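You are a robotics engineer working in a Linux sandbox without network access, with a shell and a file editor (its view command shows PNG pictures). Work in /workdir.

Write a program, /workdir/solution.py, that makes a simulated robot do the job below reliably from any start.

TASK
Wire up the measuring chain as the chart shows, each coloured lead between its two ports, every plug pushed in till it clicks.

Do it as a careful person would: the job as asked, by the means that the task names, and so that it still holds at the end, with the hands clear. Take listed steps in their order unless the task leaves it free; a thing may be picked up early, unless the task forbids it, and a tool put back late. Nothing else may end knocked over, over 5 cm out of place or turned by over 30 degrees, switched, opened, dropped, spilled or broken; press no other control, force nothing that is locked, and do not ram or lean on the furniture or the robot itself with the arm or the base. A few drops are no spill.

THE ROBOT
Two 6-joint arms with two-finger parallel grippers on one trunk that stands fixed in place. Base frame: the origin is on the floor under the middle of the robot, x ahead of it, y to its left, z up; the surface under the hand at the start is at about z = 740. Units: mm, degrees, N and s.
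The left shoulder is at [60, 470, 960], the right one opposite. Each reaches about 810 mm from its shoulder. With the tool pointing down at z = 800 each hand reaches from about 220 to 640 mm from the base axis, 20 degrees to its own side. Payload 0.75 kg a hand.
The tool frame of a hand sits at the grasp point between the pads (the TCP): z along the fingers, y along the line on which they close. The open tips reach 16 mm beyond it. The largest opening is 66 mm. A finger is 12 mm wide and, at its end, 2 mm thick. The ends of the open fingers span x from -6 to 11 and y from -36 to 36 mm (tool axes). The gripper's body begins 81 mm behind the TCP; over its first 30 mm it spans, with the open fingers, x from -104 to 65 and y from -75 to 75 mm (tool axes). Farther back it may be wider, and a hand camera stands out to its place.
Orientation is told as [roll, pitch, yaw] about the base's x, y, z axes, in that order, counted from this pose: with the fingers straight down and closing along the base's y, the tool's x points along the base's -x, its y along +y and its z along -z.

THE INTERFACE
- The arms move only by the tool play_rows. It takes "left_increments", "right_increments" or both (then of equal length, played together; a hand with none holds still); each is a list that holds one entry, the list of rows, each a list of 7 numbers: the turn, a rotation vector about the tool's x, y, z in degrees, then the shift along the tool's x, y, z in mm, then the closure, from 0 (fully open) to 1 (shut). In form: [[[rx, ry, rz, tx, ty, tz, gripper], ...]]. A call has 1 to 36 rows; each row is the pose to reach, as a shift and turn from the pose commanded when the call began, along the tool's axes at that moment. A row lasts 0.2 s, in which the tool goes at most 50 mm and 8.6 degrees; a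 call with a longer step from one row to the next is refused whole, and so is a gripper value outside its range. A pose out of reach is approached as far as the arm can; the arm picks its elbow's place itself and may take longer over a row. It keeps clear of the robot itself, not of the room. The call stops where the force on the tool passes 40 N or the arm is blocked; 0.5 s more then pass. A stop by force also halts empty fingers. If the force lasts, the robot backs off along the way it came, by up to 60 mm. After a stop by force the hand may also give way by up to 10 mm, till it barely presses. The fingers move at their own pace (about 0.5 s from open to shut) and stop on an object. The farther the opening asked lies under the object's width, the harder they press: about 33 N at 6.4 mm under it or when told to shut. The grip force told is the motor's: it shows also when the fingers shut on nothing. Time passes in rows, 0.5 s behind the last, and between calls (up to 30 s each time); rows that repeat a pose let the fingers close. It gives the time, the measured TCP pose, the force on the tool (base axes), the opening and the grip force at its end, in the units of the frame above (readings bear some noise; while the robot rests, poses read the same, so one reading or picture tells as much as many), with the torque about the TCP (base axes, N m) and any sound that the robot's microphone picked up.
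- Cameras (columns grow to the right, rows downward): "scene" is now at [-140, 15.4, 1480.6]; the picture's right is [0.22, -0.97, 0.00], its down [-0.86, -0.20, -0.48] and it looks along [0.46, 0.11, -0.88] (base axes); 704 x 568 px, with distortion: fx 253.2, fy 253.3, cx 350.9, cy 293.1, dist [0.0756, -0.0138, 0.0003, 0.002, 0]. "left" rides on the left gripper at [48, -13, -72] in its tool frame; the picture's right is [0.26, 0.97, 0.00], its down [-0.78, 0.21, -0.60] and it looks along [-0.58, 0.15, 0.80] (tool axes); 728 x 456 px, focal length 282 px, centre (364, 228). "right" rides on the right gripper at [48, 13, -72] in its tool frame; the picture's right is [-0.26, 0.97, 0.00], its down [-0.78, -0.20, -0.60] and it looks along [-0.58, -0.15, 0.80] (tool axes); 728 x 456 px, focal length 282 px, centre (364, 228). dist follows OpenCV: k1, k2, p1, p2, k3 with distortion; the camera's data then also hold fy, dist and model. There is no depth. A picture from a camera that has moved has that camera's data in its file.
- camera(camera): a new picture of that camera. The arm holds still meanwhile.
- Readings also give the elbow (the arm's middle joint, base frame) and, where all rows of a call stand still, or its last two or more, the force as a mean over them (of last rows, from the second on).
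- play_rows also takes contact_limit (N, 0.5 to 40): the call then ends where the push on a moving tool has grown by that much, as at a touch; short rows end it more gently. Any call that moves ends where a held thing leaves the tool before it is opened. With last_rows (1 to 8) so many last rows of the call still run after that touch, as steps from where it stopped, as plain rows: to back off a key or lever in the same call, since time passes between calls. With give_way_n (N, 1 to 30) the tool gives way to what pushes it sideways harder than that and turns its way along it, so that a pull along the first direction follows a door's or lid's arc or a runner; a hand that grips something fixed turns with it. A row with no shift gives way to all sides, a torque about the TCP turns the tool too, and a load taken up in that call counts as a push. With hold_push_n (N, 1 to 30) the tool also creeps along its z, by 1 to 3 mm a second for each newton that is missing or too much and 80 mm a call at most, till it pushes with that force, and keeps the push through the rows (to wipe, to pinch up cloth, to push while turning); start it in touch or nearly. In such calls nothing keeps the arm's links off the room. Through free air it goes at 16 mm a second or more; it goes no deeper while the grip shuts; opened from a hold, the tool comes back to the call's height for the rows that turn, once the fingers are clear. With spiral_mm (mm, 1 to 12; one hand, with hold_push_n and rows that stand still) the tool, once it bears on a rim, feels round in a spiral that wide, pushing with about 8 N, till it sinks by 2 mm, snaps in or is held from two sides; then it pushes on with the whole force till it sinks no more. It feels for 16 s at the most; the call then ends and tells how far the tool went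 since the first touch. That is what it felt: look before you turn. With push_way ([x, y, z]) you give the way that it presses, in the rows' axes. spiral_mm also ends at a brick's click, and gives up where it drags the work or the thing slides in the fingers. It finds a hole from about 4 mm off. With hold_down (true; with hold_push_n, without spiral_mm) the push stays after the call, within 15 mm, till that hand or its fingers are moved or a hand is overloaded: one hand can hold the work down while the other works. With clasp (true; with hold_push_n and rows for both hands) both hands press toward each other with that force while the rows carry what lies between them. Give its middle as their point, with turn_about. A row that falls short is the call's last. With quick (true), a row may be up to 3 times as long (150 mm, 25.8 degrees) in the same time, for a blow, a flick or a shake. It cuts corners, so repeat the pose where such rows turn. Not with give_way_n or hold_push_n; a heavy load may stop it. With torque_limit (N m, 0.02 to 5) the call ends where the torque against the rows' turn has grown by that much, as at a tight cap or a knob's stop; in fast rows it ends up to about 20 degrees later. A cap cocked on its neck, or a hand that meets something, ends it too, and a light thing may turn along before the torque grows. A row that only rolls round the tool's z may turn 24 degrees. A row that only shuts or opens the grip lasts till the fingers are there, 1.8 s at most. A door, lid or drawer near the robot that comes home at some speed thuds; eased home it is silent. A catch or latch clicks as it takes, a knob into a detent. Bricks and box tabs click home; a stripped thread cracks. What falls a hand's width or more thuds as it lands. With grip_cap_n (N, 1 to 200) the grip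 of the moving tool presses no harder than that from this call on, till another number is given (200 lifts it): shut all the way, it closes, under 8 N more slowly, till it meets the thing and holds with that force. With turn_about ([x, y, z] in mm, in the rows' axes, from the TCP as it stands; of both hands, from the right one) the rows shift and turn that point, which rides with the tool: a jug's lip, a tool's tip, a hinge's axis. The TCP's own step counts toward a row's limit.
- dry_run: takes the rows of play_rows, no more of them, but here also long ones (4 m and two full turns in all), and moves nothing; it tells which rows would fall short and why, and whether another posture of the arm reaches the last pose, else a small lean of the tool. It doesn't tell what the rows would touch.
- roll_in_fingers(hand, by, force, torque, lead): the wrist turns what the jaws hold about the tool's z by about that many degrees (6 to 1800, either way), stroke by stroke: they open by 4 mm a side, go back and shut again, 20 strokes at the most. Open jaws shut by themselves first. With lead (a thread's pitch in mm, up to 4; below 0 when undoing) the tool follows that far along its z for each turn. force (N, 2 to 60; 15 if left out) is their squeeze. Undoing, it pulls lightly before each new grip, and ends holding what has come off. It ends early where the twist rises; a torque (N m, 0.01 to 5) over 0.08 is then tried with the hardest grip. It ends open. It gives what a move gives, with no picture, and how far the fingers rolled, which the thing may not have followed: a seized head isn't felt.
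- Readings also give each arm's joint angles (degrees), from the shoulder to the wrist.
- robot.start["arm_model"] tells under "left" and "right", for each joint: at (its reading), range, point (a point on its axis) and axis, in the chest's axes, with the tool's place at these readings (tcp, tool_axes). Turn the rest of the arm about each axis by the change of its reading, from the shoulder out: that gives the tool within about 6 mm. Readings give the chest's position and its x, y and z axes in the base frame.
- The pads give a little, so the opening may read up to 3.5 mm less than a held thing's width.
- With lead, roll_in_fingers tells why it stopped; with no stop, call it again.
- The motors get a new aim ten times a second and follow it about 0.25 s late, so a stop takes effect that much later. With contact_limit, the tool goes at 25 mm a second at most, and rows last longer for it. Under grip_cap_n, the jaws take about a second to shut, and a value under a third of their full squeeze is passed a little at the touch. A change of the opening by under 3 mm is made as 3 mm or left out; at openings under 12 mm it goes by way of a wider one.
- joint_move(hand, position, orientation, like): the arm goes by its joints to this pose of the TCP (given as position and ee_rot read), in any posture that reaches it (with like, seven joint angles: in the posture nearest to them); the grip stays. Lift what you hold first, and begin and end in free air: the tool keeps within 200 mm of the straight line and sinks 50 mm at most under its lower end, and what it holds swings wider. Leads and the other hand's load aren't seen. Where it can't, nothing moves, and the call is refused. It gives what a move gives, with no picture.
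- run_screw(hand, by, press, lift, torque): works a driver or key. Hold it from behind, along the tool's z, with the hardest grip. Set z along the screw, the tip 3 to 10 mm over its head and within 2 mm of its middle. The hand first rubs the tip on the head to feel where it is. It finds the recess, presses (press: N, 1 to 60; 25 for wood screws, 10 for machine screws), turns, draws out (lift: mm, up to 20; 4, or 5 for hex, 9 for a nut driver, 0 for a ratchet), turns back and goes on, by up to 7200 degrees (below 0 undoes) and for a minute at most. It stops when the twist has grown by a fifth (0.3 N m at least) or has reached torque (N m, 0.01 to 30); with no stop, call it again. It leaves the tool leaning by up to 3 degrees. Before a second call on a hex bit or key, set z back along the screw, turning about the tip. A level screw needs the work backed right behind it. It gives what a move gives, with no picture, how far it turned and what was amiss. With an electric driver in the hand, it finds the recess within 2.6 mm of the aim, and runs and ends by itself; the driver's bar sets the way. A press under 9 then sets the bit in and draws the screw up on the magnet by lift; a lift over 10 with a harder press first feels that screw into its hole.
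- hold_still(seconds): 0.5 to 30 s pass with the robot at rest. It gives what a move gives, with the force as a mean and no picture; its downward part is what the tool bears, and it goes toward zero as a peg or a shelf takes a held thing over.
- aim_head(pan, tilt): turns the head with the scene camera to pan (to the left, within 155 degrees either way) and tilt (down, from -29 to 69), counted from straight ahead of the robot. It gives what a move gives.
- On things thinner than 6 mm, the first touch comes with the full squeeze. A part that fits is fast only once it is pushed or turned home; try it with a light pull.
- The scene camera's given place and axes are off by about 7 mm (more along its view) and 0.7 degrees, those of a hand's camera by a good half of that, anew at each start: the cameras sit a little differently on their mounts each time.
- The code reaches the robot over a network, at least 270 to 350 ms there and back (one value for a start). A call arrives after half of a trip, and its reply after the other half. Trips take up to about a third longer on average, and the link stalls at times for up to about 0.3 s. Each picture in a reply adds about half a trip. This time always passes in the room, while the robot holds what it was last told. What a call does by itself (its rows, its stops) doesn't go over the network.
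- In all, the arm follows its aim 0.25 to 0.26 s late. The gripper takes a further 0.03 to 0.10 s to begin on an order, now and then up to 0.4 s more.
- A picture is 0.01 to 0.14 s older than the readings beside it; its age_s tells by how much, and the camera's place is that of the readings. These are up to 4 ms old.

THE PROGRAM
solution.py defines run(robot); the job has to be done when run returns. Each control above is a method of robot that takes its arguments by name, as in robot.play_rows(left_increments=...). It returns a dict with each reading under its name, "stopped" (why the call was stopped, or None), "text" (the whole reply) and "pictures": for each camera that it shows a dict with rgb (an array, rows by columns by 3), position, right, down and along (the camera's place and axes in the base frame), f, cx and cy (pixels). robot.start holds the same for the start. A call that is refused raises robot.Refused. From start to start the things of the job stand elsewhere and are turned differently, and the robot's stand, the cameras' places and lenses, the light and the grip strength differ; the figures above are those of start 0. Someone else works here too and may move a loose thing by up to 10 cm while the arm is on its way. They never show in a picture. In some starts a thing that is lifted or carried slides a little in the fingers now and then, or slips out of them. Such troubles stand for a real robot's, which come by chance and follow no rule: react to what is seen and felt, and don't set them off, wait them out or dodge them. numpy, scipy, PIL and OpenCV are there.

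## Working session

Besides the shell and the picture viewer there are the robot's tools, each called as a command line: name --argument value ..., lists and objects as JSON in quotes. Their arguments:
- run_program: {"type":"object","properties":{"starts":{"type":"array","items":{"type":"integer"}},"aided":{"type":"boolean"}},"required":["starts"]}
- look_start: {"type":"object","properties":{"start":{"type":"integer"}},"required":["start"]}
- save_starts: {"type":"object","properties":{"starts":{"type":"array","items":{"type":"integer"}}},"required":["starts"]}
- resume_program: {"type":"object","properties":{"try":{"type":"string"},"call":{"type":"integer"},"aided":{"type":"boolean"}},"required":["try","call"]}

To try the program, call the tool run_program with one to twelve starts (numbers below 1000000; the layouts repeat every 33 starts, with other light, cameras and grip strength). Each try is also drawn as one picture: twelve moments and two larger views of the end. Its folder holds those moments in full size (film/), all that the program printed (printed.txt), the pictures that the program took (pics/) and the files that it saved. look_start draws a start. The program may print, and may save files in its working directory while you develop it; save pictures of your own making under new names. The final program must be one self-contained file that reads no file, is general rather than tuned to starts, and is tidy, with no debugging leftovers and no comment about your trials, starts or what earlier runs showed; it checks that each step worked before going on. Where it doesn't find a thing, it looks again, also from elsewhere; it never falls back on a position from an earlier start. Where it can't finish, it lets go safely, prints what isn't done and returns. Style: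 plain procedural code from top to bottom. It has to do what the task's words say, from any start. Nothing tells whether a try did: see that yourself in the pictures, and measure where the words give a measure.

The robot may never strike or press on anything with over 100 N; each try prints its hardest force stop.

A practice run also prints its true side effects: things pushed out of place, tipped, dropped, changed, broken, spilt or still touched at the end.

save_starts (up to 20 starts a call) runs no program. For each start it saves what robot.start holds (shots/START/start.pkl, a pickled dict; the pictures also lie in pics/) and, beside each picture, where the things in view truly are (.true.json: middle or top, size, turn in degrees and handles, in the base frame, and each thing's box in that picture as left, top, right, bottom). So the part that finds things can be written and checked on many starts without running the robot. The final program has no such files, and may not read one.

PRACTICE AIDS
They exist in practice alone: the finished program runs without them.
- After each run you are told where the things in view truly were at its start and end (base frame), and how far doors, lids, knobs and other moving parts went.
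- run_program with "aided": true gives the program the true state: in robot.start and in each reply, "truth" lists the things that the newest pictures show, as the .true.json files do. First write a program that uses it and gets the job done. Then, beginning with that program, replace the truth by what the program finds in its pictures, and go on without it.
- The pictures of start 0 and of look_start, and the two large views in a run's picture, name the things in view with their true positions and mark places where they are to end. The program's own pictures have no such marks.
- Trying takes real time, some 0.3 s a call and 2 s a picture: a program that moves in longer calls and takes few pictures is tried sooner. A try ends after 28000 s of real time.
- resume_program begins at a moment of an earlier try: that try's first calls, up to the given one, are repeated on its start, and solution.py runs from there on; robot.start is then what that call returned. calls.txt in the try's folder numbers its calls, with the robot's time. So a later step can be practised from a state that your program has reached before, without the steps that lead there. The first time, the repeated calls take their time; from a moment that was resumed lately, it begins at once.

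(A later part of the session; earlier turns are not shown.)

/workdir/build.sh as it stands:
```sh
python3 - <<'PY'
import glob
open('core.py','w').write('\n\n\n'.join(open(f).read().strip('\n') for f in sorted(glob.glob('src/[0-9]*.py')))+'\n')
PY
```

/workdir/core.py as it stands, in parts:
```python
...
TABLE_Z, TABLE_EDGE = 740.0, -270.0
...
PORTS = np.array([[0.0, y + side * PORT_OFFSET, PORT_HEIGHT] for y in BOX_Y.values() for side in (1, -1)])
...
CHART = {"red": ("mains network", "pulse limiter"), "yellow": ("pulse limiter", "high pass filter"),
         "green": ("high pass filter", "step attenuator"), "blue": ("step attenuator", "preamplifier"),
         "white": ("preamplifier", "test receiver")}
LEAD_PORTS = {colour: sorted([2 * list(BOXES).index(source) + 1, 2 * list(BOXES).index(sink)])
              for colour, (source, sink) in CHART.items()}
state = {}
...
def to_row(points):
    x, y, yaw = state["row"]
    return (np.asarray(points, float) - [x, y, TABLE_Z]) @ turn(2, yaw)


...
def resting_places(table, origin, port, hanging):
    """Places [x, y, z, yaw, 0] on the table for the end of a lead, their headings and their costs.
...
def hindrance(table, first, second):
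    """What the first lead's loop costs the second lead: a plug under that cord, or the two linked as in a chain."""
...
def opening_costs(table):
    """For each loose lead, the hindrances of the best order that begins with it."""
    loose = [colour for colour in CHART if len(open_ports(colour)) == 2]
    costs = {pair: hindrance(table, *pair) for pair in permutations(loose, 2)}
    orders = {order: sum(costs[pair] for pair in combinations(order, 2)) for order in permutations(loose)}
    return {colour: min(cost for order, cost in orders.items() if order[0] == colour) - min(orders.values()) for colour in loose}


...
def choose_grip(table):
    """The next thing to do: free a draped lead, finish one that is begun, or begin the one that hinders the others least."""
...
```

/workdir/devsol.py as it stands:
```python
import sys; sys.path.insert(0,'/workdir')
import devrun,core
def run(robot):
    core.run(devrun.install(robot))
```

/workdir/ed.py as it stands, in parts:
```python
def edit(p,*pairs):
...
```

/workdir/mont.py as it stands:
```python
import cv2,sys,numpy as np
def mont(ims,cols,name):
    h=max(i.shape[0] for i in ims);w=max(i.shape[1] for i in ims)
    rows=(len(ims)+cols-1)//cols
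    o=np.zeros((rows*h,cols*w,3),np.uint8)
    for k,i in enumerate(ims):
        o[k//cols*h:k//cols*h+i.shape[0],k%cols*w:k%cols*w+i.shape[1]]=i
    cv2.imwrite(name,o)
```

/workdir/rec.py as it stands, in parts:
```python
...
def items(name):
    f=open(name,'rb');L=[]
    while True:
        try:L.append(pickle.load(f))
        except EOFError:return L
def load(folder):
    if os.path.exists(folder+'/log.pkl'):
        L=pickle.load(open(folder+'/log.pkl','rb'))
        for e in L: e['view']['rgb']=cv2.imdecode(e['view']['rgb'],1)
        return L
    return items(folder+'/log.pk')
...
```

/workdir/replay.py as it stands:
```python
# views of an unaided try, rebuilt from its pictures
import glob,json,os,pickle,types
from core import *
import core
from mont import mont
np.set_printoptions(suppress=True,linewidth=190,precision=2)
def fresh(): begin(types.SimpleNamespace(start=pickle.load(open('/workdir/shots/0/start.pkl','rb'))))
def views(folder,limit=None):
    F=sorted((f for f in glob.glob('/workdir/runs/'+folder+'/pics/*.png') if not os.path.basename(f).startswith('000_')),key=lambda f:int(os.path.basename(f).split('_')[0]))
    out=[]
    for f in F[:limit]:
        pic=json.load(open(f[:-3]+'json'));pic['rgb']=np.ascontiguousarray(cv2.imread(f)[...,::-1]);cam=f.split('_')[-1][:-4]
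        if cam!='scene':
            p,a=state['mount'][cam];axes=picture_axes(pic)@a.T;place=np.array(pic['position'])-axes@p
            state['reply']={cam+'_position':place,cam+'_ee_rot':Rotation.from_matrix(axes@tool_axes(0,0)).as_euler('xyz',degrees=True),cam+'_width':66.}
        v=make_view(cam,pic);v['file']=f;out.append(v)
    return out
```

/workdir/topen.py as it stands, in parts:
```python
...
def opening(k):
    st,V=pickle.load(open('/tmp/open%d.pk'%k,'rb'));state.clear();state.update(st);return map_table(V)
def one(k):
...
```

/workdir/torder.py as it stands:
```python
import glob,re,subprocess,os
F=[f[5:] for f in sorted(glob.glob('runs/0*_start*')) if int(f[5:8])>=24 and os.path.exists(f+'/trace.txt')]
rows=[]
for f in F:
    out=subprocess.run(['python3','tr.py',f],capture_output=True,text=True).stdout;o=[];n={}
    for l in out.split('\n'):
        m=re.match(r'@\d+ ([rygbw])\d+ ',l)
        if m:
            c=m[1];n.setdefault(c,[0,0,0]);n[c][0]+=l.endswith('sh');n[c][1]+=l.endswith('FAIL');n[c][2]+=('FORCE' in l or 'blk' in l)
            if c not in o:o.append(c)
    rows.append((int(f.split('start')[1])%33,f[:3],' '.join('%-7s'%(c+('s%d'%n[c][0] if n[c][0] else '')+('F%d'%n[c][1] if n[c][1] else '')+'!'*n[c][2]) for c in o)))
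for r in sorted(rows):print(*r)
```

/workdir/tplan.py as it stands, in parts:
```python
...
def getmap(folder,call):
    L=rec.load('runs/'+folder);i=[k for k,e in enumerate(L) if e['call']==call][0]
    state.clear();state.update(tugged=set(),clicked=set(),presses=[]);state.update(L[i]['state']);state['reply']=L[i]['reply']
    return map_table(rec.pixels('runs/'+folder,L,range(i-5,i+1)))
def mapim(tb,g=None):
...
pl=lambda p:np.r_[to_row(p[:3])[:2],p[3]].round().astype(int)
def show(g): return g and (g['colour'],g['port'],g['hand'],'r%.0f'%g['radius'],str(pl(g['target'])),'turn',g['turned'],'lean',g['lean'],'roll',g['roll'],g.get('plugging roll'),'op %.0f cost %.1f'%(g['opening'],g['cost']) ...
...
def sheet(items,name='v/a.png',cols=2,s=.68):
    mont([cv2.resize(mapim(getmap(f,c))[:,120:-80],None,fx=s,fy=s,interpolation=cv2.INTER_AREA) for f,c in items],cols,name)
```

```bash
cd /workdir && time python3 topen.py 2>&1 | tail -70
```

```text
 0 r(-207, 325)d 1.9  y(-196,-181)P 2.7  g( -28, 341)C 7.9  b(-160,  72)d 0.7  w( -54,-115)d 2.0  r1 y0 g5 b2 w12
 1 r(-162, 391)d 0.3  y(-206,-158)P 4.8  g( -41, 326)P 5.1  b(-173, 111)d 1.2  w( -53, -61)d 2.3  r4 y0 g3 b2 w13
 2 r( -74, 436)d 0.5  y(-202,-176)P 2.7  g( -46, 324)C 5.1  b(-114,  12)d 0.7  w( -52, -93)d 2.6  r3 y0 g2 b9 w12
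 3 r( -92, 427)d 1.4  y(-244,-165)P 3.4  g( -42, 312)P 5.1  b(-167,  85)d 1.2  w( -48, -23)d 2.3  r4 y0 g3 b0 w2
 4 r(-146, 262)d 0.2  y(-195,-226)P 3.1  g( -38, 236)P 4.6  b(-172,  -6)d 0.6  w( -61,-132)d 1.7  r0 y0 g2 b2 w12
 5 r( -62, 462)d 1.4  y(-211,-164)P 3.6  g( -69, 300)P 3.0  b(-189,  52)P 3.7  w( -38,-103)d 2.2  r3 y0 g3 b8 w13
 6 r(-100, 420)d 1.1  y(-224,-192)P 2.9  g( -49, 245)P 4.4  b(-133,  47)d 1.0  w( -51, -61)d 2.2  r0 y1 g0 b1 w11
 7 r(-213, 372)d 0.2  y(-202,-171)P 2.6  g( -44, 291)P 4.5  b( -95,   2)d 1.0  w( -64,-102)C 5.0  r2 y0 g2 b9 w12
 8 r(-151, 272)d 0.8  y(-182,-248)P 3.1  g( -71, 375)P 4.4  b(-142,  53)d 1.1  w( -46, -46)d 2.3  r0 y0 g3 b0 w9
 9 r(-177, 254)d 0.5  y(-237,-204)P 3.6  g( -70, 319)P 4.0  b( -69,  -4)d 1.5  w( -61,-146)d 3.4  r3 y0 g2 b1 w11
10 r(-136, 432)d 0.5  y(-213,-212)P 2.9  g( -40, 224)P 4.0  b( -45,  -3)d 1.5  w( -71,-135)d 1.8  r0 y0 g1 b7 w10
11 r( -69, 463)d 1.1  y(-205,-147)P 2.5  g( -64, 321)P 4.7  b( -98, -22)d 0.6  w( -40,-134)d 1.8  r3 y0 g2 b9 w13
12 r(-167, 296)d 0.5  y(-222,-136)P 2.9  g( -54, 326)P 4.4  b(-156, 121)d 0.6  w( -68,-122)d 1.8  r10 y0 g6 b0 w9
13 r(-153, 350)d 0.9  y(-209,-207)P 4.1  g( -41, 264)P 4.7  b(-167,  88)d 1.8  w( -51, -19)d 1.4  r0 y4 g3 b0 w12
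14 r(-158, 241)d 0.5  y(-207,-164)C 5.6  g( -41, 288)P 3.9  b(-144, -21)d 1.2  w( -46,-159)d 2.2  r2 y0 g6 b7 w8
15 r(-168, 285)d 0.2  y(-177,-175)P 4.4  g( -45, 291)P 5.1  b(-113,   9)d 1.1  w( -43,-139)P 2.7  r1 y0 g4 b7 w10
16 r(-174, 293)d 0.7  y(-204,-171)P 2.7  g( -72, 394)P 4.0  b( -97, -25)d 0.9  w( -53,-109)d 2.0  r0 y0 g1 b7 w13
17 r(-144, 321)d 1.7  y(-229,-212)P 2.7  g( -41, 405)C 7.7  b(-137,  72)d 0.8  w( -39,-107)d 2.0  r0 y6 g3 b0 w12
18 r(-157, 376)d 1.3  y(-234,-190)P 3.9  g( -63, 323)P 4.3  b(-134,  19)d 1.2  w( -42,-141)d 2.2  r3 y0 g4 b3 w11
19 r( -65, 428)d 1.5  y(-193,-203)P 2.6  g( -46, 334)C 7.5  b( -61,   3)d 1.5  w( -37,-142)d 2.0  r3 y0 g1 b6 w12
20 r(-138, 436)d 0.5  y(-194,-195)P 3.0  g( -53, 312)P 4.1  b(-109,  16)d 1.1  w( -47, -39)P 2.9  r4 y0 g0 b12 w13
21 r(-182, 406)d 0.2  y(-242,-191)P 3.5  g(-109, 284)P 3.7  b(-117,  29)d 1.0  w( -45,-160)d 1.4  r3 y0 g4 b1 w9
22 r( -82, 462)d 1.6  y(-217,-196)P 5.5  g( -36, 383)P 5.7  b(-160,  14)d 1.3  w( -45, -46)P 3.5  r0 y0 g3 b6 w9
23 r(-154, 289)d 0.2  y(-188,-202)P 2.9  g( -82, 375)P 2.9  b(-151, -57)d 0.8  w( -64,-144)d 2.0  r0 y0 g6 b6 w11
24 r(-180, 260)d 0.5  y(-234,-158)P 3.5  g( -58, 319)P 4.0  b( -53, 121)d 2.5  w( -25,-161)P 4.4  r14 y0 g3 b6 w9
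25 r(-156, 266)d 1.3  y(-248,-198)P 3.7  g( -38, 355)P 5.9  b(-136,  27)d 1.2  w( -66,-133)P 2.7  r0 y0 g6 b0 w8
26 r( -60, 436)P 2.8  y(-218,-166)P 3.3  g( -53, 222)P 3.3  b(-147,  -5)d 1.2  w( -35,  18)d 2.9  r0 y0 g0 b5 w9
27 r(-124, 407)d 0.3  y(-221,-157)P 3.2  g ? b(-148, 124)d 1.0  w( -22,-129)P 4.4  r10 y0 g5 b0 w11
28 r(-155, 279)d 1.0  y(-247,-151)P 3.5  g( -45, 243)P 4.9  b(-178,  80)d 1.1  w( -53, -17)P 2.8  r0 y1 g0 b0 w0
29 r(-135, 365)d 0.2  y(-246,-169)C 7.7  g( -36, 260)P 4.5  b(-112,   3)d 1.2  w( -46,-112)P 2.7  r0 y1 g0 b3 w3
30 r( -76, 426)d 0.2  y(-195,-251)P 3.5  g( -68, 338)P 4.2  b(-138,   0)d 1.1  w( -41, -97)d 2.2  r1 y0 g2 b1 w13
31 r(-189, 344)d 1.5  y(-205,-150)d 3.6  g( -60, 359)P 6.2  b(-144, 130)d 1.2  w( -36, -87)d 3.2  r12 y0 g4 b1 w13
32 r(-175, 419)d 0.4  y(-220,-157)P 4.5  g( -40, 237)P 4.1  b(-186,  58)d 3.4  w( -40, -37)d 1.9  r0 y0 g0 b8 w10
real	1m33.215s
user	2m53.480s
sys	0m0.668s
```

```bash
cd /workdir && time python3 torder.py; cat > /tmp/sheet.py <<'E'
import sys;sys.path.insert(0,'/workdir')
from topen import *
ks=[int(a) for a in sys.argv[1:]]
mont([cv2.resize(mapim(opening(k))[:,20:-60],None,fx=.72,fy=.72,interpolation=cv2.INTER_AREA) for k in ks],2,'v/a.png')
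E
python3 /tmp/sheet.py 22 32 0 31 24 17 25 7
```

```text
0 024 
0 025 
0 026 
0 031 ys1     w       rs2     bs1     gs3F5! 
1 027 ys1F5   w       b       gs1     r      
2 027 ys2F16! b       w       gs1     r      
3 027 yF50!   w       b       gs1     r      
5 027 y       w       bs1     gs1     r      
6 027 r       b       gs1     ys2F9   ws1F1  
7 027 ys6F26! b       w       r       gs3F6  
8 028 r       b       ys1     gs1     ws2    
9 028 b       ys1     w       gs2     r      
11 028 ys1     b       w       gs1     r      
12 028 b       ys1     w       gs1     rs2F2! 
13 028 r       b       gs1     ys2     ws1F1  
14 028 r       ys1     b       w       gs2    
15 028 rs1     ys1     ws2     bs2     gs4F2  
16 028 r       ys1     b       ws1     gs2    
17 028 b       r       ys1     w       gs1    
18 028 ys1     b       w       gs1     r      
19 031 ys1     b       w       r       g      
19 031 ys1     b       w       r       g      
19 032 gs1     r       ys1     b       ws2F1  
19 032 gs1     r       ys1     b       ws2F1  
19 032 gs1     r       ys1     b       ws4F5!!
20 028 ys2     ws1     b       gs2     rF1    
21 028 b       ys1     w       gs1     r      
22 032 r       ys1     ws2F1   b       gF21   
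24 032 ys1     bs1F1   r       ws1F5   gs4F2  
26 031 rs1     gs1     ys1     b       w      
28 031 r       gs1F1   ys1     ws1     b      
31 031 b       rs1     y       w       gs2F7! 
32 032 r       gs47    ys1     w       b      
real	0m1.073s
user	0m0.847s
sys	0m0.203s
```

View /workdir/v/a.png

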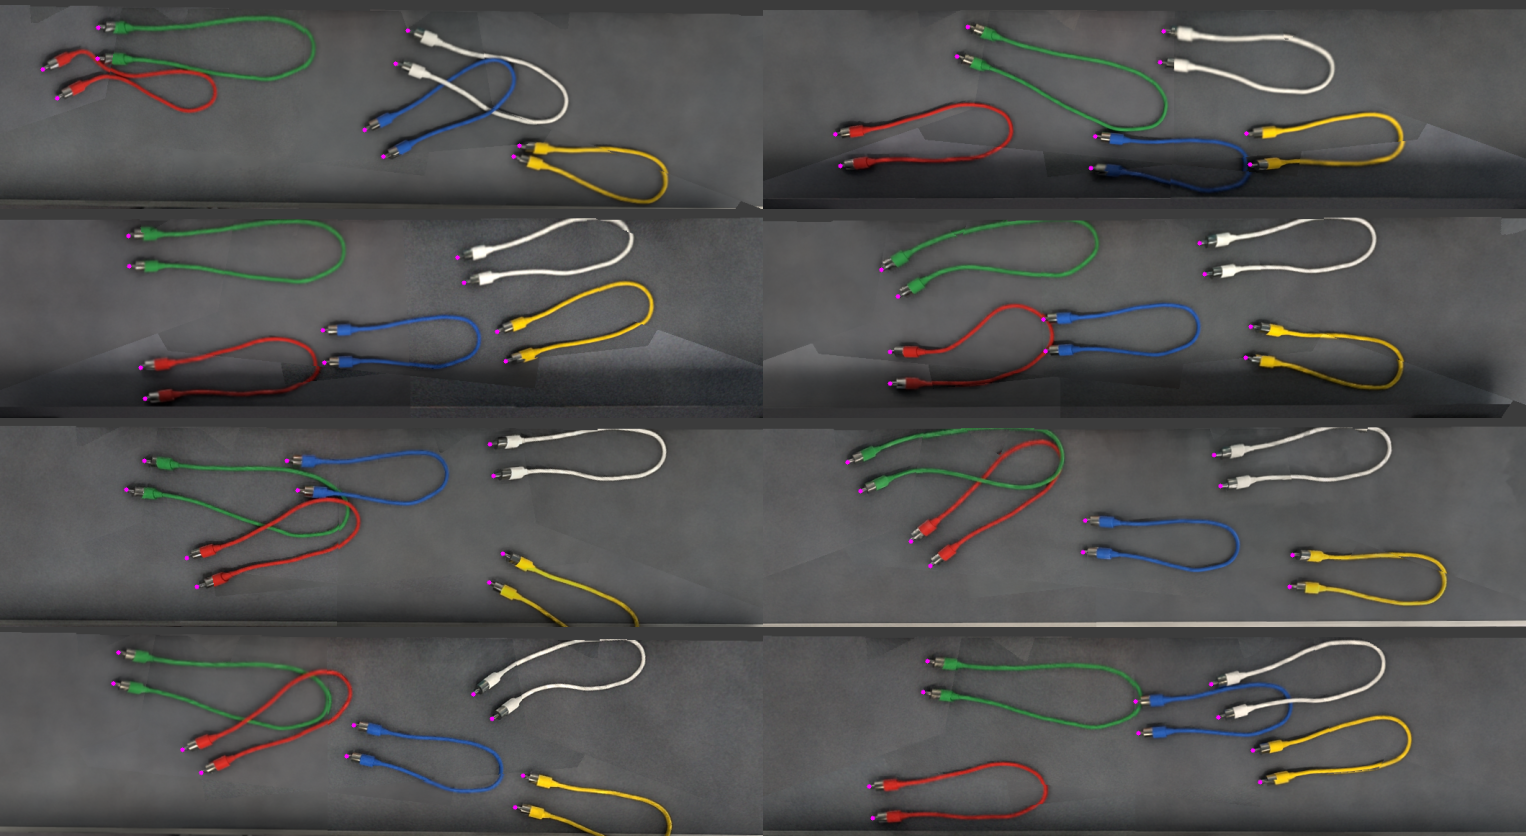

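```bash
cd /workdir && cp -r src src_032 && cat ed.py && cat > /tmp/ord.py <<'E'
import sys;sys.path.insert(0,'/workdir')
from topen import *
def depth(colour,pts):
    left,right=PORTS[LEAD_PORTS[colour],1];x,y,_=to_row(pts).T
    return 120*(1-np.hypot(np.maximum(-x-40,0)/150,(2*y-left-right)/(left-right)))
def one(k):
    tb=opening(k);H={};C={};N={};B={}
    for a,b in permutations(CHART,2):
        H[a,b]=hindrance(tb,a,b)
        ys,xs=np.nonzero(tb['shares'][b]>.6);pts=np.c_[xs+tb['corner'][0],ys+tb['corner'][1],0*xs+TABLE_Z]
        C[a,b]=np.clip(.5+depth(a,pts)/70,0,1).mean()
        N[b]=max([to_row(p[:3])[0] for _,p in tb['plugs'][b]],default=-100)
    return k,H,C,N,{c:[pl(p) for _,p in tb['plugs'][c]] for c in CHART}
if __name__=='__main__':
    with Pool(2) as P:pickle.dump(P.map(one,range(33)),open('/tmp/ord.pk','wb'))
E
python3 /tmp/ord.py; cat > /tmp/ord2.py <<'E'
import pickle,numpy as np
from itertools import *
D=pickle.load(open('/tmp/ord.pk','rb'));L='red yellow green blue white'.split()
for k,H,C,N,P in D:
    s=''
    for w in (0,2,4):
        T={p:H[p]+w*C[p]*np.interp(N[p[1]],(-130,-50),(.3,1)) for p in H}
        O={o:sum(T[p] for p in combinations(o,2)) for o in permutations(L)};m=min(O.values())
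        s+=' | '+''.join(c[0] for c in min(O,key=O.get))+' %4.1f '%m+' '.join('%s%2.0f'%(c[0],min(v for o,v in O.items() if o[0]==c)-m) for c in L)
    print('%2d'%k,'g',*['%4d,%3d'%tuple(p[:2]) for p in P['green']],s)
E
python3 /tmp/ord2.py
```

```text
def edit(p,*pairs):
    p=p if '/' in p or p.endswith('.py') else [f for f in __import__('glob').glob('src/%s*.py'%p)][0]
    s=open(p).read()
    for a,b in pairs:
        if isinstance(a,tuple):
            i=s.index(a[0]);j=s.index(a[1],i) if a[1] else len(s);s=s[:i]+b+s[j:]
        else:
            assert s.count(a)==1,(p,a,s.count(a));s=s.replace(a,b)
    open(p,'w').write(s)
 0 g  -71,340  -28,341  | ybwgr  6.7 r 1 y 0 g 5 b 2 w12 | ywbgr  7.9 r 3 y 0 g 5 b 4 w12 | ywbgr  9.1 r 4 y 0 g 5 b 5 w12
 1 g  -41,326  -85,328  | ywbgr  8.4 r 4 y 0 g 3 b 2 w13 | ywbgr  9.6 r 5 y 0 g 3 b 4 w13 | ywbgr 10.8 r 7 y 0 g 3 b 5 w12
 2 g  -89,334  -46,324  | ybwgr  0.0 r 3 y 0 g 2 b 9 w12 | ywbgr  1.1 r 4 y 0 g 3 b10 w12 | ywbgr  2.2 r 6 y 0 g 3 b12 w12
 3 g  -85,314  -42,312  | ywbgr  7.3 r 4 y 0 g 3 b 0 w 2 | ywbgr  8.6 r 5 y 0 g 4 b 2 w 1 | wbgry  9.7 r 6 y 0 g 4 b 3 w 0
 4 g  -82,230  -38,236  | rybwg  3.2 r 0 y 0 g 2 b 2 w12 | ywbgr  4.8 r 1 y 0 g 1 b 1 w11 | grywb  6.0 r 2 y 0 g 0 b 1 w10
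 5 g -108,322  -69,300  | ybgrw  0.1 r 3 y 0 g 3 b 8 w13 | ywbgr  0.7 r 4 y 0 g 3 b 9 w13 | ywbgr  1.4 r 5 y 0 g 4 b11 w14
 6 g  -49,245  -91,234  | rgywb  7.7 r 0 y 1 g 0 b 1 w11 | grywb  9.4 r 1 y 1 g 0 b 2 w10 | grywb 11.1 r 2 y 1 g 0 b 3 w 8
 7 g  -88,297  -44,291  | ybwgr  0.0 r 2 y 0 g 2 b 9 w12 | ywbgr  1.6 r 3 y 0 g 3 b10 w12 | ywbgr  3.2 r 5 y 0 g 3 b11 w12
 8 g -115,377  -71,375  | rbygw  5.2 r 0 y 0 g 3 b 0 w 9 | ywbgr  6.2 r 1 y 0 g 4 b 1 w 8 | ywbgr  7.2 r 1 y 0 g 4 b 3 w 7
 9 g -114,321  -70,319  | ybwgr  0.0 r 3 y 0 g 2 b 1 w11 | ybwgr  1.5 r 4 y 0 g 3 b 1 w11 | ybwgr  2.9 r 5 y 0 g 4 b 1 w11
10 g  -83,215  -40,224  | rybwg  1.9 r 0 y 0 g 1 b 7 w10 | ywbgr  3.6 r 1 y 0 g 2 b 8 w10 | ywbgr  5.2 r 2 y 0 g 2 b 8 w11
11 g  -64,321 -108,336  | ybwgr  0.0 r 3 y 0 g 2 b 9 w13 | ywbgr  0.8 r 4 y 0 g 3 b10 w13 | ywbgr  1.6 r 5 y 0 g 4 b11 w13
12 g  -97,335  -54,326  | bywgr  8.5 r10 y 0 g 6 b 0 w 9 | ywbgr 10.0 r11 y 0 g 6 b 1 w 8 | ywbgr 11.4 r12 y 0 g 5 b 2 w 7
13 g  -81,281  -41,264  | bgryw  4.7 r 0 y 4 g 3 b 0 w12 | bgryw  7.0 r 1 y 3 g 3 b 0 w10 | bgryw  9.3 r 3 y 2 g 4 b 0 w 7
14 g  -82,305  -41,288  | ybwgr  0.4 r 2 y 0 g 6 b 7 w 8 | ywbgr  1.3 r 3 y 0 g 5 b 8 w 9 | ywbgr  2.2 r 4 y 0 g 5 b 9 w 9
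15 g  -89,291  -45,291  | ybwgr  0.0 r 1 y 0 g 4 b 7 w10 | ywbgr  1.6 r 3 y 0 g 4 b 9 w10 | ywbgr  3.2 r 4 y 0 g 4 b10 w10
16 g  -72,394  -33,380  | rybwg  0.0 r 0 y 0 g 1 b 7 w13 | ywbgr  1.7 r 1 y 0 g 2 b 8 w13 | ywbgr  3.4 r 2 y 0 g 2 b 9 w13
17 g  -41,405  -81,386  | rbywg  2.1 r 0 y 6 g 3 b 0 w12 | bywgr  4.4 r 1 y 4 g 4 b 0 w10 | bywgr  6.8 r 2 y 3 g 4 b 0 w 8
18 g  -63,323 -106,335  | ybwgr  0.0 r 3 y 0 g 4 b 3 w11 | ywbgr  0.9 r 4 y 0 g 4 b 4 w11 | ywbgr  1.8 r 5 y 0 g 4 b 5 w11
19 g  -46,334  -82,309  | ybwgr  0.0 r 3 y 0 g 1 b 6 w12 | ywbgr  1.3 r 5 y 0 g 3 b 7 w12 | ywbgr  2.6 r 6 y 0 g 4 b 7 w13
20 g  -95,321  -53,312  | ywbgr  0.1 r 4 y 0 g 0 b12 w13 | ywbgr  1.4 r 5 y 0 g 2 b13 w13 | ywbgr  2.6 r 6 y 0 g 3 b14 w13
21 g -153,281 -109,284  | ybwgr  2.5 r 3 y 0 g 4 b 1 w 9 | ywbgr  3.1 r 4 y 0 g 4 b 2 w 9 | ywbgr  3.8 r 4 y 0 g 5 b 3 w 9
22 g  -80,383  -36,383  | rywbg  0.0 r 0 y 0 g 3 b 6 w 9 | ywbgr  1.0 r 1 y 0 g 4 b 7 w 9 | ywbgr  2.0 r 3 y 0 g 5 b 8 w 9
23 g -125,384  -82,375  | rybwg  0.0 r 0 y 0 g 6 b 6 w11 | ywbgr  0.9 r 0 y 0 g 6 b 7 w12 | ywbgr  1.9 r 1 y 0 g 6 b 8 w12
24 g  -98,344  -58,319  | ybwgr  0.0 r14 y 0 g 3 b 6 w 9 | ywbgr  2.3 r15 y 0 g 5 b 6 w 9 | ywbgr  4.5 r16 y 0 g 6 b 6 w 9
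25 g  -81,362  -38,355  | bywgr  0.2 r 0 y 0 g 6 b 0 w 8 | ywbgr  2.0 r 1 y 0 g 5 b 1 w 6 | ywbgr  3.6 r 1 y 0 g 5 b 2 w 5
26 g  -94,237  -53,222  | rgybw  6.8 r 0 y 0 g 0 b 5 w 9 | ywbgr  8.6 r 1 y 0 g 0 b 6 w 8 | ywbgr 10.1 r 2 y 0 g 1 b 7 w 7
27 g -108,323  | bywgr  8.5 r10 y 0 g 5 b 0 w11 | ywbgr  9.4 r11 y 0 g 6 b 1 w10 | ywbgr 10.1 r11 y 0 g 6 b 2 w10
28 g  -89,235  -45,243  | rbgyw  8.3 r 0 y 1 g 0 b 0 w 0 | wbgry  8.9 r 1 y 2 g 0 b 1 w 0 | wbgry  9.1 r 2 y 3 g 1 b 2 w 0
29 g  -78,272  -36,260  | rgybw  0.7 r 0 y 1 g 0 b 3 w 3 | grywb  2.3 r 1 y 0 g 0 b 4 w 2 | grywb  3.9 r 2 y 0 g 0 b 4 w 1
30 g  -68,338 -111,345  | ybgrw  0.0 r 1 y 0 g 2 b 1 w13 | ywbgr  0.8 r 2 y 0 g 3 b 2 w13 | ywbgr  1.6 r 3 y 0 g 3 b 3 w12
31 g  -97,337  -60,359  | ybgrw  7.9 r12 y 0 g 4 b 1 w13 | ywbgr  9.0 r13 y 0 g 5 b 2 w13 | ywbgr 10.2 r14 y 0 g 5 b 3 w13
32 g  -81,252  -40,237  | rywbg  4.4 r 0 y 0 g 0 b 8 w10 | ywbgr  5.6 r 1 y 0 g 0 b10 w 9 | ywbgr  6.9 r 2 y 0 g 1 b12 w 8
```

```bash
cd /workdir && python3 tr.py 032_start1012 | head -24; python3 tr.py 032_start1022 | head -12; cat devrun.py | head -120
```

```text
== 032_start1012
@70 r4 L P(-82,462,117) l20 $1.6 p3 ok
@99 r1 L P(-137,389,103) l20 $0.6 p5 ok
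@132 y2 R C(-233,-247,426) t180 l20 $5.5 54.9>(-200,100,-81) w4.0 sh
@155 y2 L P(-263,78,221) l32 $0.2 p5 ok
@187 y5 R P(-200,9,235) l14 r-13 $4.9 p4 ok
@220 w10 R P(-46,-46,69) t-25 l15 $3.5 >(-120,75,119) sh
@241 w10 R P(-123,76,115) l20 $1.7 p3 ok
@271 w7 R C(-168,-98,423) l0 $5.1 72.9>(-100,-100,99) w3.8 sh
@293 w7 R P(-21,-136,45) t-25 l15 r-15 $5.0 >(-100,-50,99) w17.9! FAIL
@314 w7 R P(-24,-136,41) l14 r-13 $4.7 p5 ok
@345 b9 R P(-148,-44,89) l26 $1.3 p5 ok
@377 b6 R P(-194,-24,89) l32 $0.6 p4 ok
@410 g8 R C(-34,171,419) l20 $7.7 234.9>(-100,0,79) UNSEEN w17.5! FAIL
@427 g8 R C(-44,156,423) l20 $7.9 252.9>(-100,0,79) UNSEEN w17.2! FAIL
@444 g8 R C(-47,142,437) l40 $10.0 270.9>(-100,0,79) w0.0! FAIL
@466 g8 R C(-26,160,459) t140 l-20 $11.1 234.9>(-120,-25,99) UNSEEN w31.0! FAIL
@483 g8 R C(-46,140,429) l20 $9.6 270.9>(-100,0,79) UNSEEN w12.8! FAIL
@500 g8 R C(-43,156,418) l20 $11.4 252.9>(-100,0,79) UNSEEN w17.4! FAIL
@517 g8 R C(-42,155,434) t180 l-20 $11.5 252.9>(-100,0,79) UNSEEN w17.8! FAIL
@534 g8 R C(-37,171,413) l20 $10.2 234.9>(-100,0,79) UNSEEN w17.4! FAIL
@551 g8 R C(-36,170,428) l40 $10.9 234.9>(-100,0,79) w0.0! FAIL
@572 g8 L C(-21,194,418) t-40 l40 $12.0 198.9>(-80,300,59) UNSEEN w30.5! FAIL
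@589 g8 R C(-28,183,433) t-40 l40 $11.3 216.9>(-100,50,99) UNSEEN w30.6! FAIL
== 032_start1022
@70 r4 L P(-175,419,98) l32 $0.4 p5 ok
@101 r1 L P(-214,353,92) l32 r13 $2.5 p4 ok
@132 g8 L P(-39,237,70) l15 r-8 $4.1 >(-140,-75,-80) sh
@153 g8 L P(-68,18,259) l15 $2.7 >(-140,-75,-80) sh
@174 g8 L P(-90,3,242) l15 $2.6 >(-140,-75,-80) sh
@195 g8 L P(-89,4,242) l15 $2.6 >(-140,-75,-80) sh
@216 g8 L P(-89,3,242) l15 $2.6 >(-140,-75,-80) sh
@238 g8 L P(-90,1,253) l15 $2.6 >(-140,-75,-80) sh
@259 g8 L P(-85,7,243) l15 $2.6 >(-140,-75,-80) sh
@280 g8 L P(-103,-5,241) l15 $2.6 >(-140,-75,-80) sh
@302 g8 L P(-90,-1,243) l15 $2.6 >(-140,-75,-80) sh
import sys,time; sys.path.insert(0,'/workdir')
import core,rec,numpy as np
from core import state,to_row
def wrap(name,after):
    f=getattr(core,name)
    def g(*a,**k):
        t=time.process_time();r=f(*a,**k);after(r,time.process_time()-t,*a,**k);return r
    setattr(core,name,g)
def install(robot):
    robot,last=rec.install(vars(core),robot);n=lambda:type(robot).n
    tagged=core.scan
    def scan(*a):
        last['tag']='scan';r=tagged(*a);last['tag']=None;return r
    core.scan=scan
    P=rec.P
    pl=lambda p:np.r_[to_row(p[:3])[:2],p[3]].round().astype(int)
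    wrap('survey',lambda r,t,h,a:P('survey',h,r,state['row'],state['errors'][h][:6],'cpu %.0f'%t))
    wrap('map_table',lambda r,t,v:P('@%d t=%.0f map %.1fs'%(n(),state['reply']['time'],t),' '.join('%s%s%.1f'%(c[0],pl(p),s) for c in r['plugs'] for s,p in r['plugs'][c])))
    wrap('choose_grip',lambda g,t,tb:P('GRIP %.1fs'%t,g and (g['colour'],g['port'],g['hand'],'r%.0f'%g['radius'],str(pl(g['target'])),'turn',g['turned'],'lean',g['lean'],'roll',g['roll'],g.get('plugging roll'),'op %.0f cost %.1f'%(g['opening'],g['cost']),'end' in g and (g.get('trail'),str(pl(g['place']))))))
    for k in('find_plug_again','find_cord_again'): wrap(k,lambda r,t,v,c,g:P('  @%d again'%n(),None if r is None else r-g))
    def ri(lag,t,h,s,e,pt,tol):
        p,a=core.true_pose(h);P('  @%d run_in'%n(),p+a@pt-e[:3]-core.tool_axes(*e[3:])@pt,None if lag is None else lag)
    wrap('run_in',ri)
    wrap('take',lambda r,t,g:P('  @%d take'%n(),core.width(g['hand']),state['reply'][g['hand']+'_gripper_force'],r and r[0]-g['point']))
    ang=lambda w:np.degrees([np.arcsin(w[1]),np.arctan2(w[2],-w[0])])
    wrap('refit_hold',lambda r,t,v,h:P('  @%d refit'%n(),r and (str(r[0]-h[0]),str(ang(r[1])-ang(h[1]))),'rings',[str(x-core.PORTS[k]) for k in [np.argmin(np.abs(core.PORTS[:,1]-to_row(core.true_pose(v['camera'])[0])[1]))] for x in core.find_rings(v,core.PORTS[k],17,17,3.)]))
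    pj=core.play_joints;log=[]
    def pj2(h,*a,**k):
        c=state['clicks'];r=pj(h,*a,**k)
        if log:
            p,ax=core.true_pose(h);log.append('%s%s%s'%(to_row(p+ax@log[0][0])-to_row(log[0][1]),'B'*bool(r),'*'*(state['clicks']>c)))
        return r
    core.play_joints=pj2;ph=core.push_home
    def ph2(h,place,held,*a):
        log.append((held[0]+core.PIN_END*held[1],place));r=ph(h,place,held,*a);P('  @%d push'%n(),r,len(log)-2,'depths',' '.join(log[1:]));log.clear();return r
    core.push_home=ph2
    wrap('is_caught',lambda r,t,*a:P('  @%d caught'%n(),r))
    wrap('press_again',lambda r,t,p:P('  -> pressed',p,sorted(state['seated']),state['doubtful']))
    wrap('seen_in_port',lambda r,t,v,c,p:r<.7 and P('  inport',c,p,'%.2f'%r))
    wrap('opening_costs',lambda r,t,tb:P('@ order',{k:round(float(v),1) for k,v in r.items()}))
    wrap('act',lambda r,t,g:P('  ->',r,sorted(state['seated'])))
    return robot
```

```bash
cd /workdir && python3 - <<'E'
from tplan import *
sheet([('032_start1012',70),('032_start1012',410),('032_start1022',153),('032_start1022',195),('032_start1022',302),('032_start1014',70)])
E
python3 tr.py 032_start1012 | tail -16; python3 tr.py 032_start1022 | tail -14
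```

```text
@712 g8 L C(-38,157,414) t-140 l20 $23.3 252.9>(-80,325,79) w0.0! FAIL
@733 g8 R C(-43,158,412) t40 l40 $23.2 252.9>(-80,325,79) w0.0! FAIL
@755 g8 L C(-38,152,444) t180 l20 $25.5 252.9>(-80,325,79) UNSEEN w16.8! FAIL
@772 None
@784 None
@796 None
@808 g8 L C(-39,204,423) l0 $9.7 198.9>(-80,325,59) UNSEEN w17.4! FAIL
@825 g8 L C(-42,153,419) t40 l-20 $25.7 252.9>(-80,350,59) UNSEEN w30.7! FAIL
@842 None
@854 g8 R C(-38,152,426) t180 l-20 $27.7 252.9>(-80,325,79) UNSEEN w16.8! FAIL
@871 g8 L C(-43,173,433) t-40 l20 $16.0 234.9>(-80,325,59) w0.0! FAIL
@892 None
@904 None
@916 None
@928 None

@1044 g8 L P(-113,-6,243) l15 $2.7 >(-140,-75,-80) sh
@1065 g8 L P(-113,-3,242) l15 $2.7 >(-140,-75,-80) sh
@1086 g8 L P(-114,-7,243) l15 $2.7 >(-140,-75,-80) sh
@1108 g8 R P(-119,-10,252) l0 $2.8 >(-100,-325,-80) sh
@1129 g8 R P(-93,-312,239) l14 r7 $1.6 p4 ok
@1158 g3 L P(-121,155,87) l32 $0.6 p4 ok
@1191 y2 R P(-220,-157,98) t25 l30 $3.6 >(-100,25,40) sh
@1213 y2 L P(-115,7,32) l32 $0.9 p4 ok
@1244 y5 L P(-121,-59,279) l32 $2.8 p4 ok
@1273 w10 R P(-40,-37,82) l20 r-7 $1.9 p4 ok
@1304 w7 R P(-66,-13,59) l26 $0.4 p5 ok
@1335 b9 R P(-224,67,99) l32 r13 $4.7 p4 ok
@1367 b6 R P(-218,-58,94) l32 r13 $1.7 p4 ok
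```

View /workdir/v/a.png

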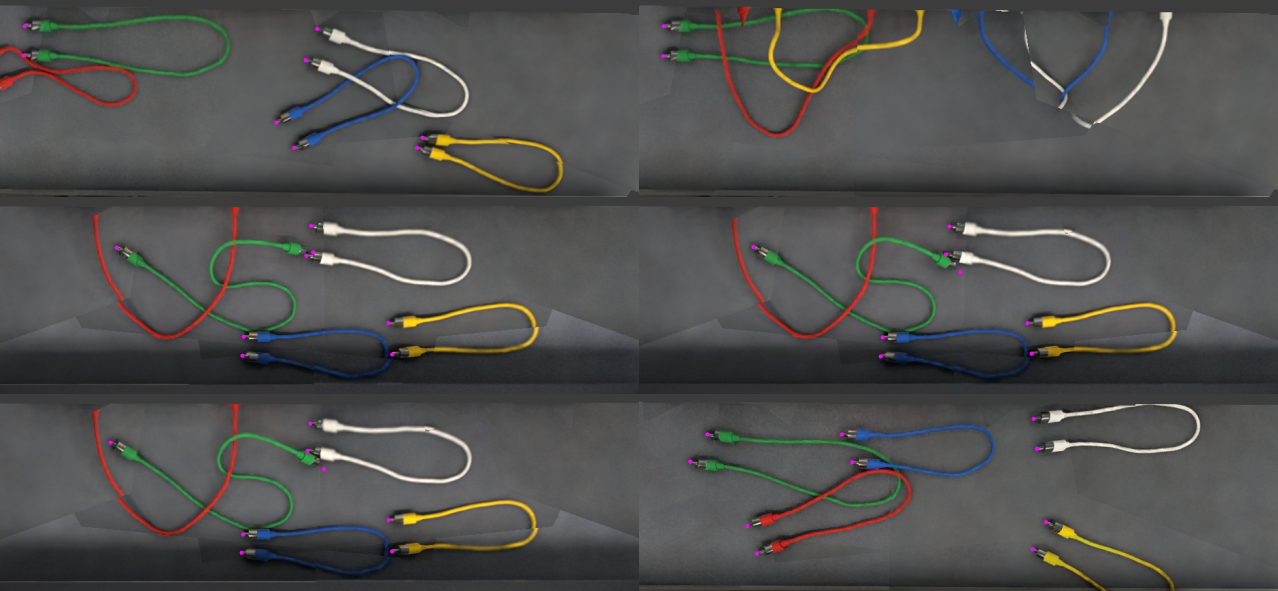

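```bash
cd /workdir && python3 - <<'E'
from ed import edit
edit('10',('tugged=set(), presses=[], failures=[], meant={})','tugged=set(), presses=[], failures=[], shifts=[],\n                 meant={})'))
edit('50',
(('def inside_loop','def opening_costs'),'''def inside_loop(colour, points):
    """About how far points lie inside the loop that a plugged-in lead makes over the table."""
    left, right = PORTS[LEAD_PORTS[colour], 1]
    x, y, _ = to_row(points).T
    return 120 * (1 - np.hypot(np.maximum(-x - 40, 0) / 150, (2 * y - left - right) / (left - right)))


def hindrance(table, first, second):
    """What the first lead's loop costs the second lead.

    The two may end linked as in a chain, a plug may lie under that loop,
    and the cord may be covered, which matters most where its plugs lie close to the instruments."""
    plugs = np.reshape([plug[:3] for _, plug in table["plugs"][second]], (-1, 3))
    depths = inside_loop(first, plugs)
    inside = np.clip(0.5 + depths / 70, 0, 1)
    spans = PORTS[[LEAD_PORTS[first], LEAD_PORTS[second]], 1]
    gap = max(spans[:, 1].max() - spans[:, 0].min(), 0)
    linked = inside.max(initial=0) * (1 - inside.min(initial=1)) * (3 + gap / 8)
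    cord = np.insert(np.argwhere(table["shares"][second] > 0.6)[:, ::-1] + table["corner"], 2, TABLE_Z, axis=1)
    covered = np.sum(np.clip(0.5 + inside_loop(first, cord) / 70, 0, 1)) / max(len(cord), 1)
    hemmed_in = np.interp(to_row(plugs)[:, 0].max(initial=-130), (-130, -50), (1.5, 5))
    return linked + 1.5 * np.sum(np.maximum(1 - np.abs(depths) / 40, 0)) + covered * hemmed_in


'''),
("(-12 if begun else 1.5 * opening[colour])","(-12 if begun else min(4 * opening[colour], 9 + opening[colour] / 4))"),
("""    places, ways, costs = resting_places(table, origin, port, hanging)
""","""    places, ways, costs = resting_places(table, origin, port, hanging)
    vain = [old for old in state["shifts"] if old["colour"] == colour and np.linalg.norm(old["origin"][:2] - origin[:2]) < 40]
    costs = costs + sum(4.0 * (np.linalg.norm(places[:, :2] - old["place"][:2], axis=1) < 70) for old in vain)
"""),
("best = dict(grip, cost=total, port=port, via=via, end=end, place=places[number])\n    return best",
 "best = dict(grip, cost=total, port=port, via=via, end=end, origin=origin, place=places[number])\n    return best and dict(best, cost=best[\"cost\"] + len(vain))"),
)
edit('60',("""            outcome, state["meant"][colour] = "shifted", (grip["place"], port)
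""","""            outcome = "shifted"
            state["shifts"].append(grip)
"""))
E
grep -n "meant" src/*.py rec.py mock.py replay.py tplan.py
```

```text
src/10_base.py:200:                 meant={})
src/50_plan.py:271:    if colour in state["meant"]:
src/50_plan.py:272:        place, port = state["meant"][colour]
src/50_plan.py:353:            begun = len(open_ports(colour)) == 1 or colour in state["meant"]
```

```bash
cd /workdir && python3 - <<'E'
from ed import edit
edit('10',('shifts=[],\n                 meant={})','shifts=[])'))
edit('50',
("""    if colour in state["meant"]:
        place, port = state["meant"][colour]
""","""    if shifts_of(colour):
        place, port = (shifts_of(colour)[-1][key] for key in ("place", "port"))
"""),
('colour in state["meant"]\n','shifts_of(colour)\n'),
("""[old for old in state["shifts"] if old["colour"] == colour and np.linalg""","""[old for old in shifts_of(colour) if np.linalg"""),
("def shifting_grips(","""def shifts_of(colour):
    return [old for old in state["shifts"] if old["colour"] == colour]


def shifting_grips("""),
("""hoist is a height to pass on the way.\"\"\"""","""hoist is a height to pass on the way.

    Where the plug has sprung back from earlier shifts, other places are tried.\"\"\""""),
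)
E
sh build.sh && python3 lint.py core.py; grep -n "state.clear\|def snap" -A3 rec.py replay.py topen.py | head -40
sed -i 's/state.update(tugged=set(),clicked=set(),presses=\[\])/state.update(tugged=set(),clicked=set(),presses=[],shifts=[])/' tplan.py
sed -i "s/state.clear();state.update(st);/state.clear();state.update(st,shifts=[]);/" topen.py
cat > /tmp/first.py <<'E'
import sys;sys.path.insert(0,'/workdir')
from topen import *
def one(k):
    tb=opening(k);return k,' '.join('%s%.1f'%(c[0],v) for c,v in opening_costs(tb).items()),show(choose_grip(tb))
if __name__=='__main__':
    with Pool(2) as P:
        for r in P.map(one,range(33)):print(r[0],r[1],r[2][:5],r[2][12])
E
python3 /tmp/first.py
```

```text
unused run
undefined set()
state keys {'errors': 8, 'grey': 2, 'clicked': 5, 'row': 17, 'mount': 2, 'robot': 2, 'presses': 6, 'aim': 7, 'rough row': 2, 'seated': 12, 'shifts': 2, 'clicks': 5, 'tugged': 4, 'reply': 5, 'closure': 3, 'goal': 13, 'failures': 5, 'sightings': 4, 'doubtful': 10}
1720 lines; over 120/140/150: [52, 1, 1] 154
blank runs []
rec.py:4:def snap(state): return copy.deepcopy({k:x for k,x in state.items() if k not in('robot','reply','sightings')})
rec.py-5-def P(*a):
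rec.py-6-    with open('trace.txt','a') as f: print(*a,file=f)
rec.py-7-def install(core,robot):
--
topen.py:18:    st,V=pickle.load(open('/tmp/open%d.pk'%k,'rb'));state.clear();state.update(st);return map_table(V)
topen.py-19-def one(k):
topen.py-20-    tb=opening(k);o=[]
topen.py-21-    for c in 'red yellow green blue white'.split():
0 r4.7 y0.0 g5.0 b5.7 w12.6 ('yellow', 2, 'right', 'r7', '[-196 -181  108]') op 26 cost 2.7
1 r7.3 y0.0 g3.5 b6.0 w11.6 ('yellow', 2, 'right', 'r7', '[-206 -158   80]') op 22 cost 4.8
2 r6.2 y0.0 g3.6 b12.7 w12.6 ('yellow', 2, 'right', 'r7', '[-202 -176  100]') op 26 cost 2.7
3 r7.0 y0.7 g4.7 b4.4 w0.0 ('white', 10, 'right', 'r7', '[-48 -23  92]') op 22 cost 2.3
4 r2.6 y0.9 g0.0 b1.2 w9.9 ('green', 8, 'left', 'r7', '[-38 236  97]') op 22 cost 4.6
5 r5.7 y0.0 g4.0 b11.3 w13.6 ('yellow', 2, 'right', 'r7', '[-211 -164   70]') op 34 cost 3.6
6 r3.1 y0.7 g0.0 b3.0 w7.3 ('green', 8, 'left', 'r7', '[-49 245 106]') op 34 cost 4.4
7 r5.3 y0.0 g3.5 b11.3 w12.6 ('yellow', 2, 'right', 'r7', '[-202 -171  101]') op 26 cost 2.6
8 r1.7 y0.0 g4.7 b3.5 w6.8 ('yellow', 2, 'right', 'r7', '[-182 -248   96]') op 26 cost 3.1
9 r5.9 y0.0 g4.5 b1.3 w10.3 ('yellow', 2, 'right', 'r7', '[-237 -204   79]') op 26 cost 3.6
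10 r3.0 y0.0 g2.7 b7.5 w10.9 ('yellow', 2, 'right', 'r7', '[-213 -212  122]') op 26 cost 2.9
11 r5.4 y0.0 g4.5 b11.6 w13.0 ('yellow', 2, 'right', 'r7', '[-205 -147   80]') op 26 cost 2.5
12 r12.2 y0.0 g5.3 b2.4 w6.1 ('yellow', 2, 'right', 'r7', '[-222 -136   68]') op 26 cost 2.9
13 r3.3 y1.1 g3.8 b0.0 w6.2 ('blue', 9, 'right', 'r7', '[-167   88   88]') op 20 cost 1.8
14 r5.0 y0.0 g5.2 b9.0 w8.7 ('yellow', 2, 'right', 'r3', '[-217 -217  437]') op 17 cost 5.6
15 r4.2 y0.0 g4.3 b10.4 w10.7 ('yellow', 2, 'right', 'r7', '[-177 -175  111]') op 20 cost 4.4
16 r1.9 y0.0 g2.7 b9.5 w13.3 ('yellow', 2, 'right', 'r7', '[-204 -171   60]') op 26 cost 2.7
17 r2.0 y2.6 g4.6 b0.0 w7.0 ('blue', 9, 'right', 'r7', '[-137   72   86]') op 26 cost 0.8
18 r4.9 y0.0 g4.2 b6.0 w11.5 ('yellow', 2, 'right', 'r7', '[-234 -190   74]') op 26 cost 3.9
19 r6.9 y0.0 g4.8 b6.9 w12.6 ('green', 8, 'left', 'r7', '[-82 309 125]') op 20 cost 7.6
20 r6.5 y0.0 g4.0 b14.6 w13.1 ('yellow', 2, 'right', 'r7', '[-194 -195   86]') op 26 cost 3.0
21 r4.7 y0.0 g5.0 b3.3 w8.5 ('yellow', 2, 'right', 'r7', '[-242 -191   89]') op 34 cost 3.5
22 r3.1 y0.0 g5.5 b8.8 w9.4 ('yellow', 2, 'right', 'r7', '[-217 -196   72]') op 20 cost 5.5
23 r0.7 y0.0 g6.0 b8.2 w11.8 ('yellow', 2, 'right', 'r7', '[-188 -202   71]') op 26 cost 2.9
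24 r16.9 y0.0 g7.1 b5.9 w9.1 ('yellow', 2, 'right', 'r7', '[-234 -158   63]') op 26 cost 3.5
25 r1.5 y0.0 g4.4 b2.3 w4.5 ('yellow', 2, 'right', 'r7', '[-248 -198   76]') op 22 cost 3.7
26 r2.7 y0.0 g0.9 b7.7 w6.0 ('yellow', 2, 'right', 'r7', '[-218 -166   80]') op 26 cost 3.3
27 r11.5 y0.0 g6.8 b2.6 w9.7 ('yellow', 2, 'left', 'r7', '[-221 -157   83]') op 26 cost 3.2
28 r2.7 y4.0 g1.5 b2.8 w0.0 ('white', 10, 'right', 'r7', '[-53 -17 117]') op 26 cost 2.8
29 r2.9 y0.1 g0.0 b4.7 w0.8 ('green', 8, 'left', 'r7', '[-36 260  76]') op 22 cost 4.5
30 r3.6 y0.0 g3.4 b4.0 w11.9 ('yellow', 2, 'right', 'r7', '[-195 -251   98]') op 26 cost 3.5
31 r14.6 y0.0 g5.7 b3.9 w12.3 ('yellow', 2, 'right', 'r7', '[-205 -150   80]') op 22 cost 3.6
32 r2.8 y0.0 g0.6 b12.5 w7.6 ('yellow', 2, 'right', 'r7', '[-220 -157   92]') op 22 cost 4.5
```

```bash
cd /workdir && awk 'length>130{print FILENAME": "FNR": "$0}' src/*.py; python3 - <<'E'
from ed import edit
edit('50',("""            base = (-12 if begun else min(4 * opening[colour], 9 + opening[colour] / 4)) + 0.5 * sum(old["colour"] == colour for old in state["failures"])
""","""            base = -12 if begun else min(4 * opening[colour], 9 + opening[colour] / 4)
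            base += 0.5 * sum(old["colour"] == colour for old in state["failures"])
"""))
E
sh build.sh; python3 lint.py core.py | tail -2; timeout 500 python3 mock.py | tail -3; cp devsol.py solution.py
```

```text
src/50_plan.py: 360:             base = (-12 if begun else min(4 * opening[colour], 9 + opening[colour] / 4)) + 0.5 * sum(old["colour"] == colour for old in state["failures"])
1721 lines; over 120/140/150: [51, 0, 0] 130
blank runs []
Not done: the blue lead is not clicked into the step attenuator's output.
Not done: the white lead is not clicked into the preamplifier's output.
Not done: the white lead is not clicked into the test receiver's input.
```

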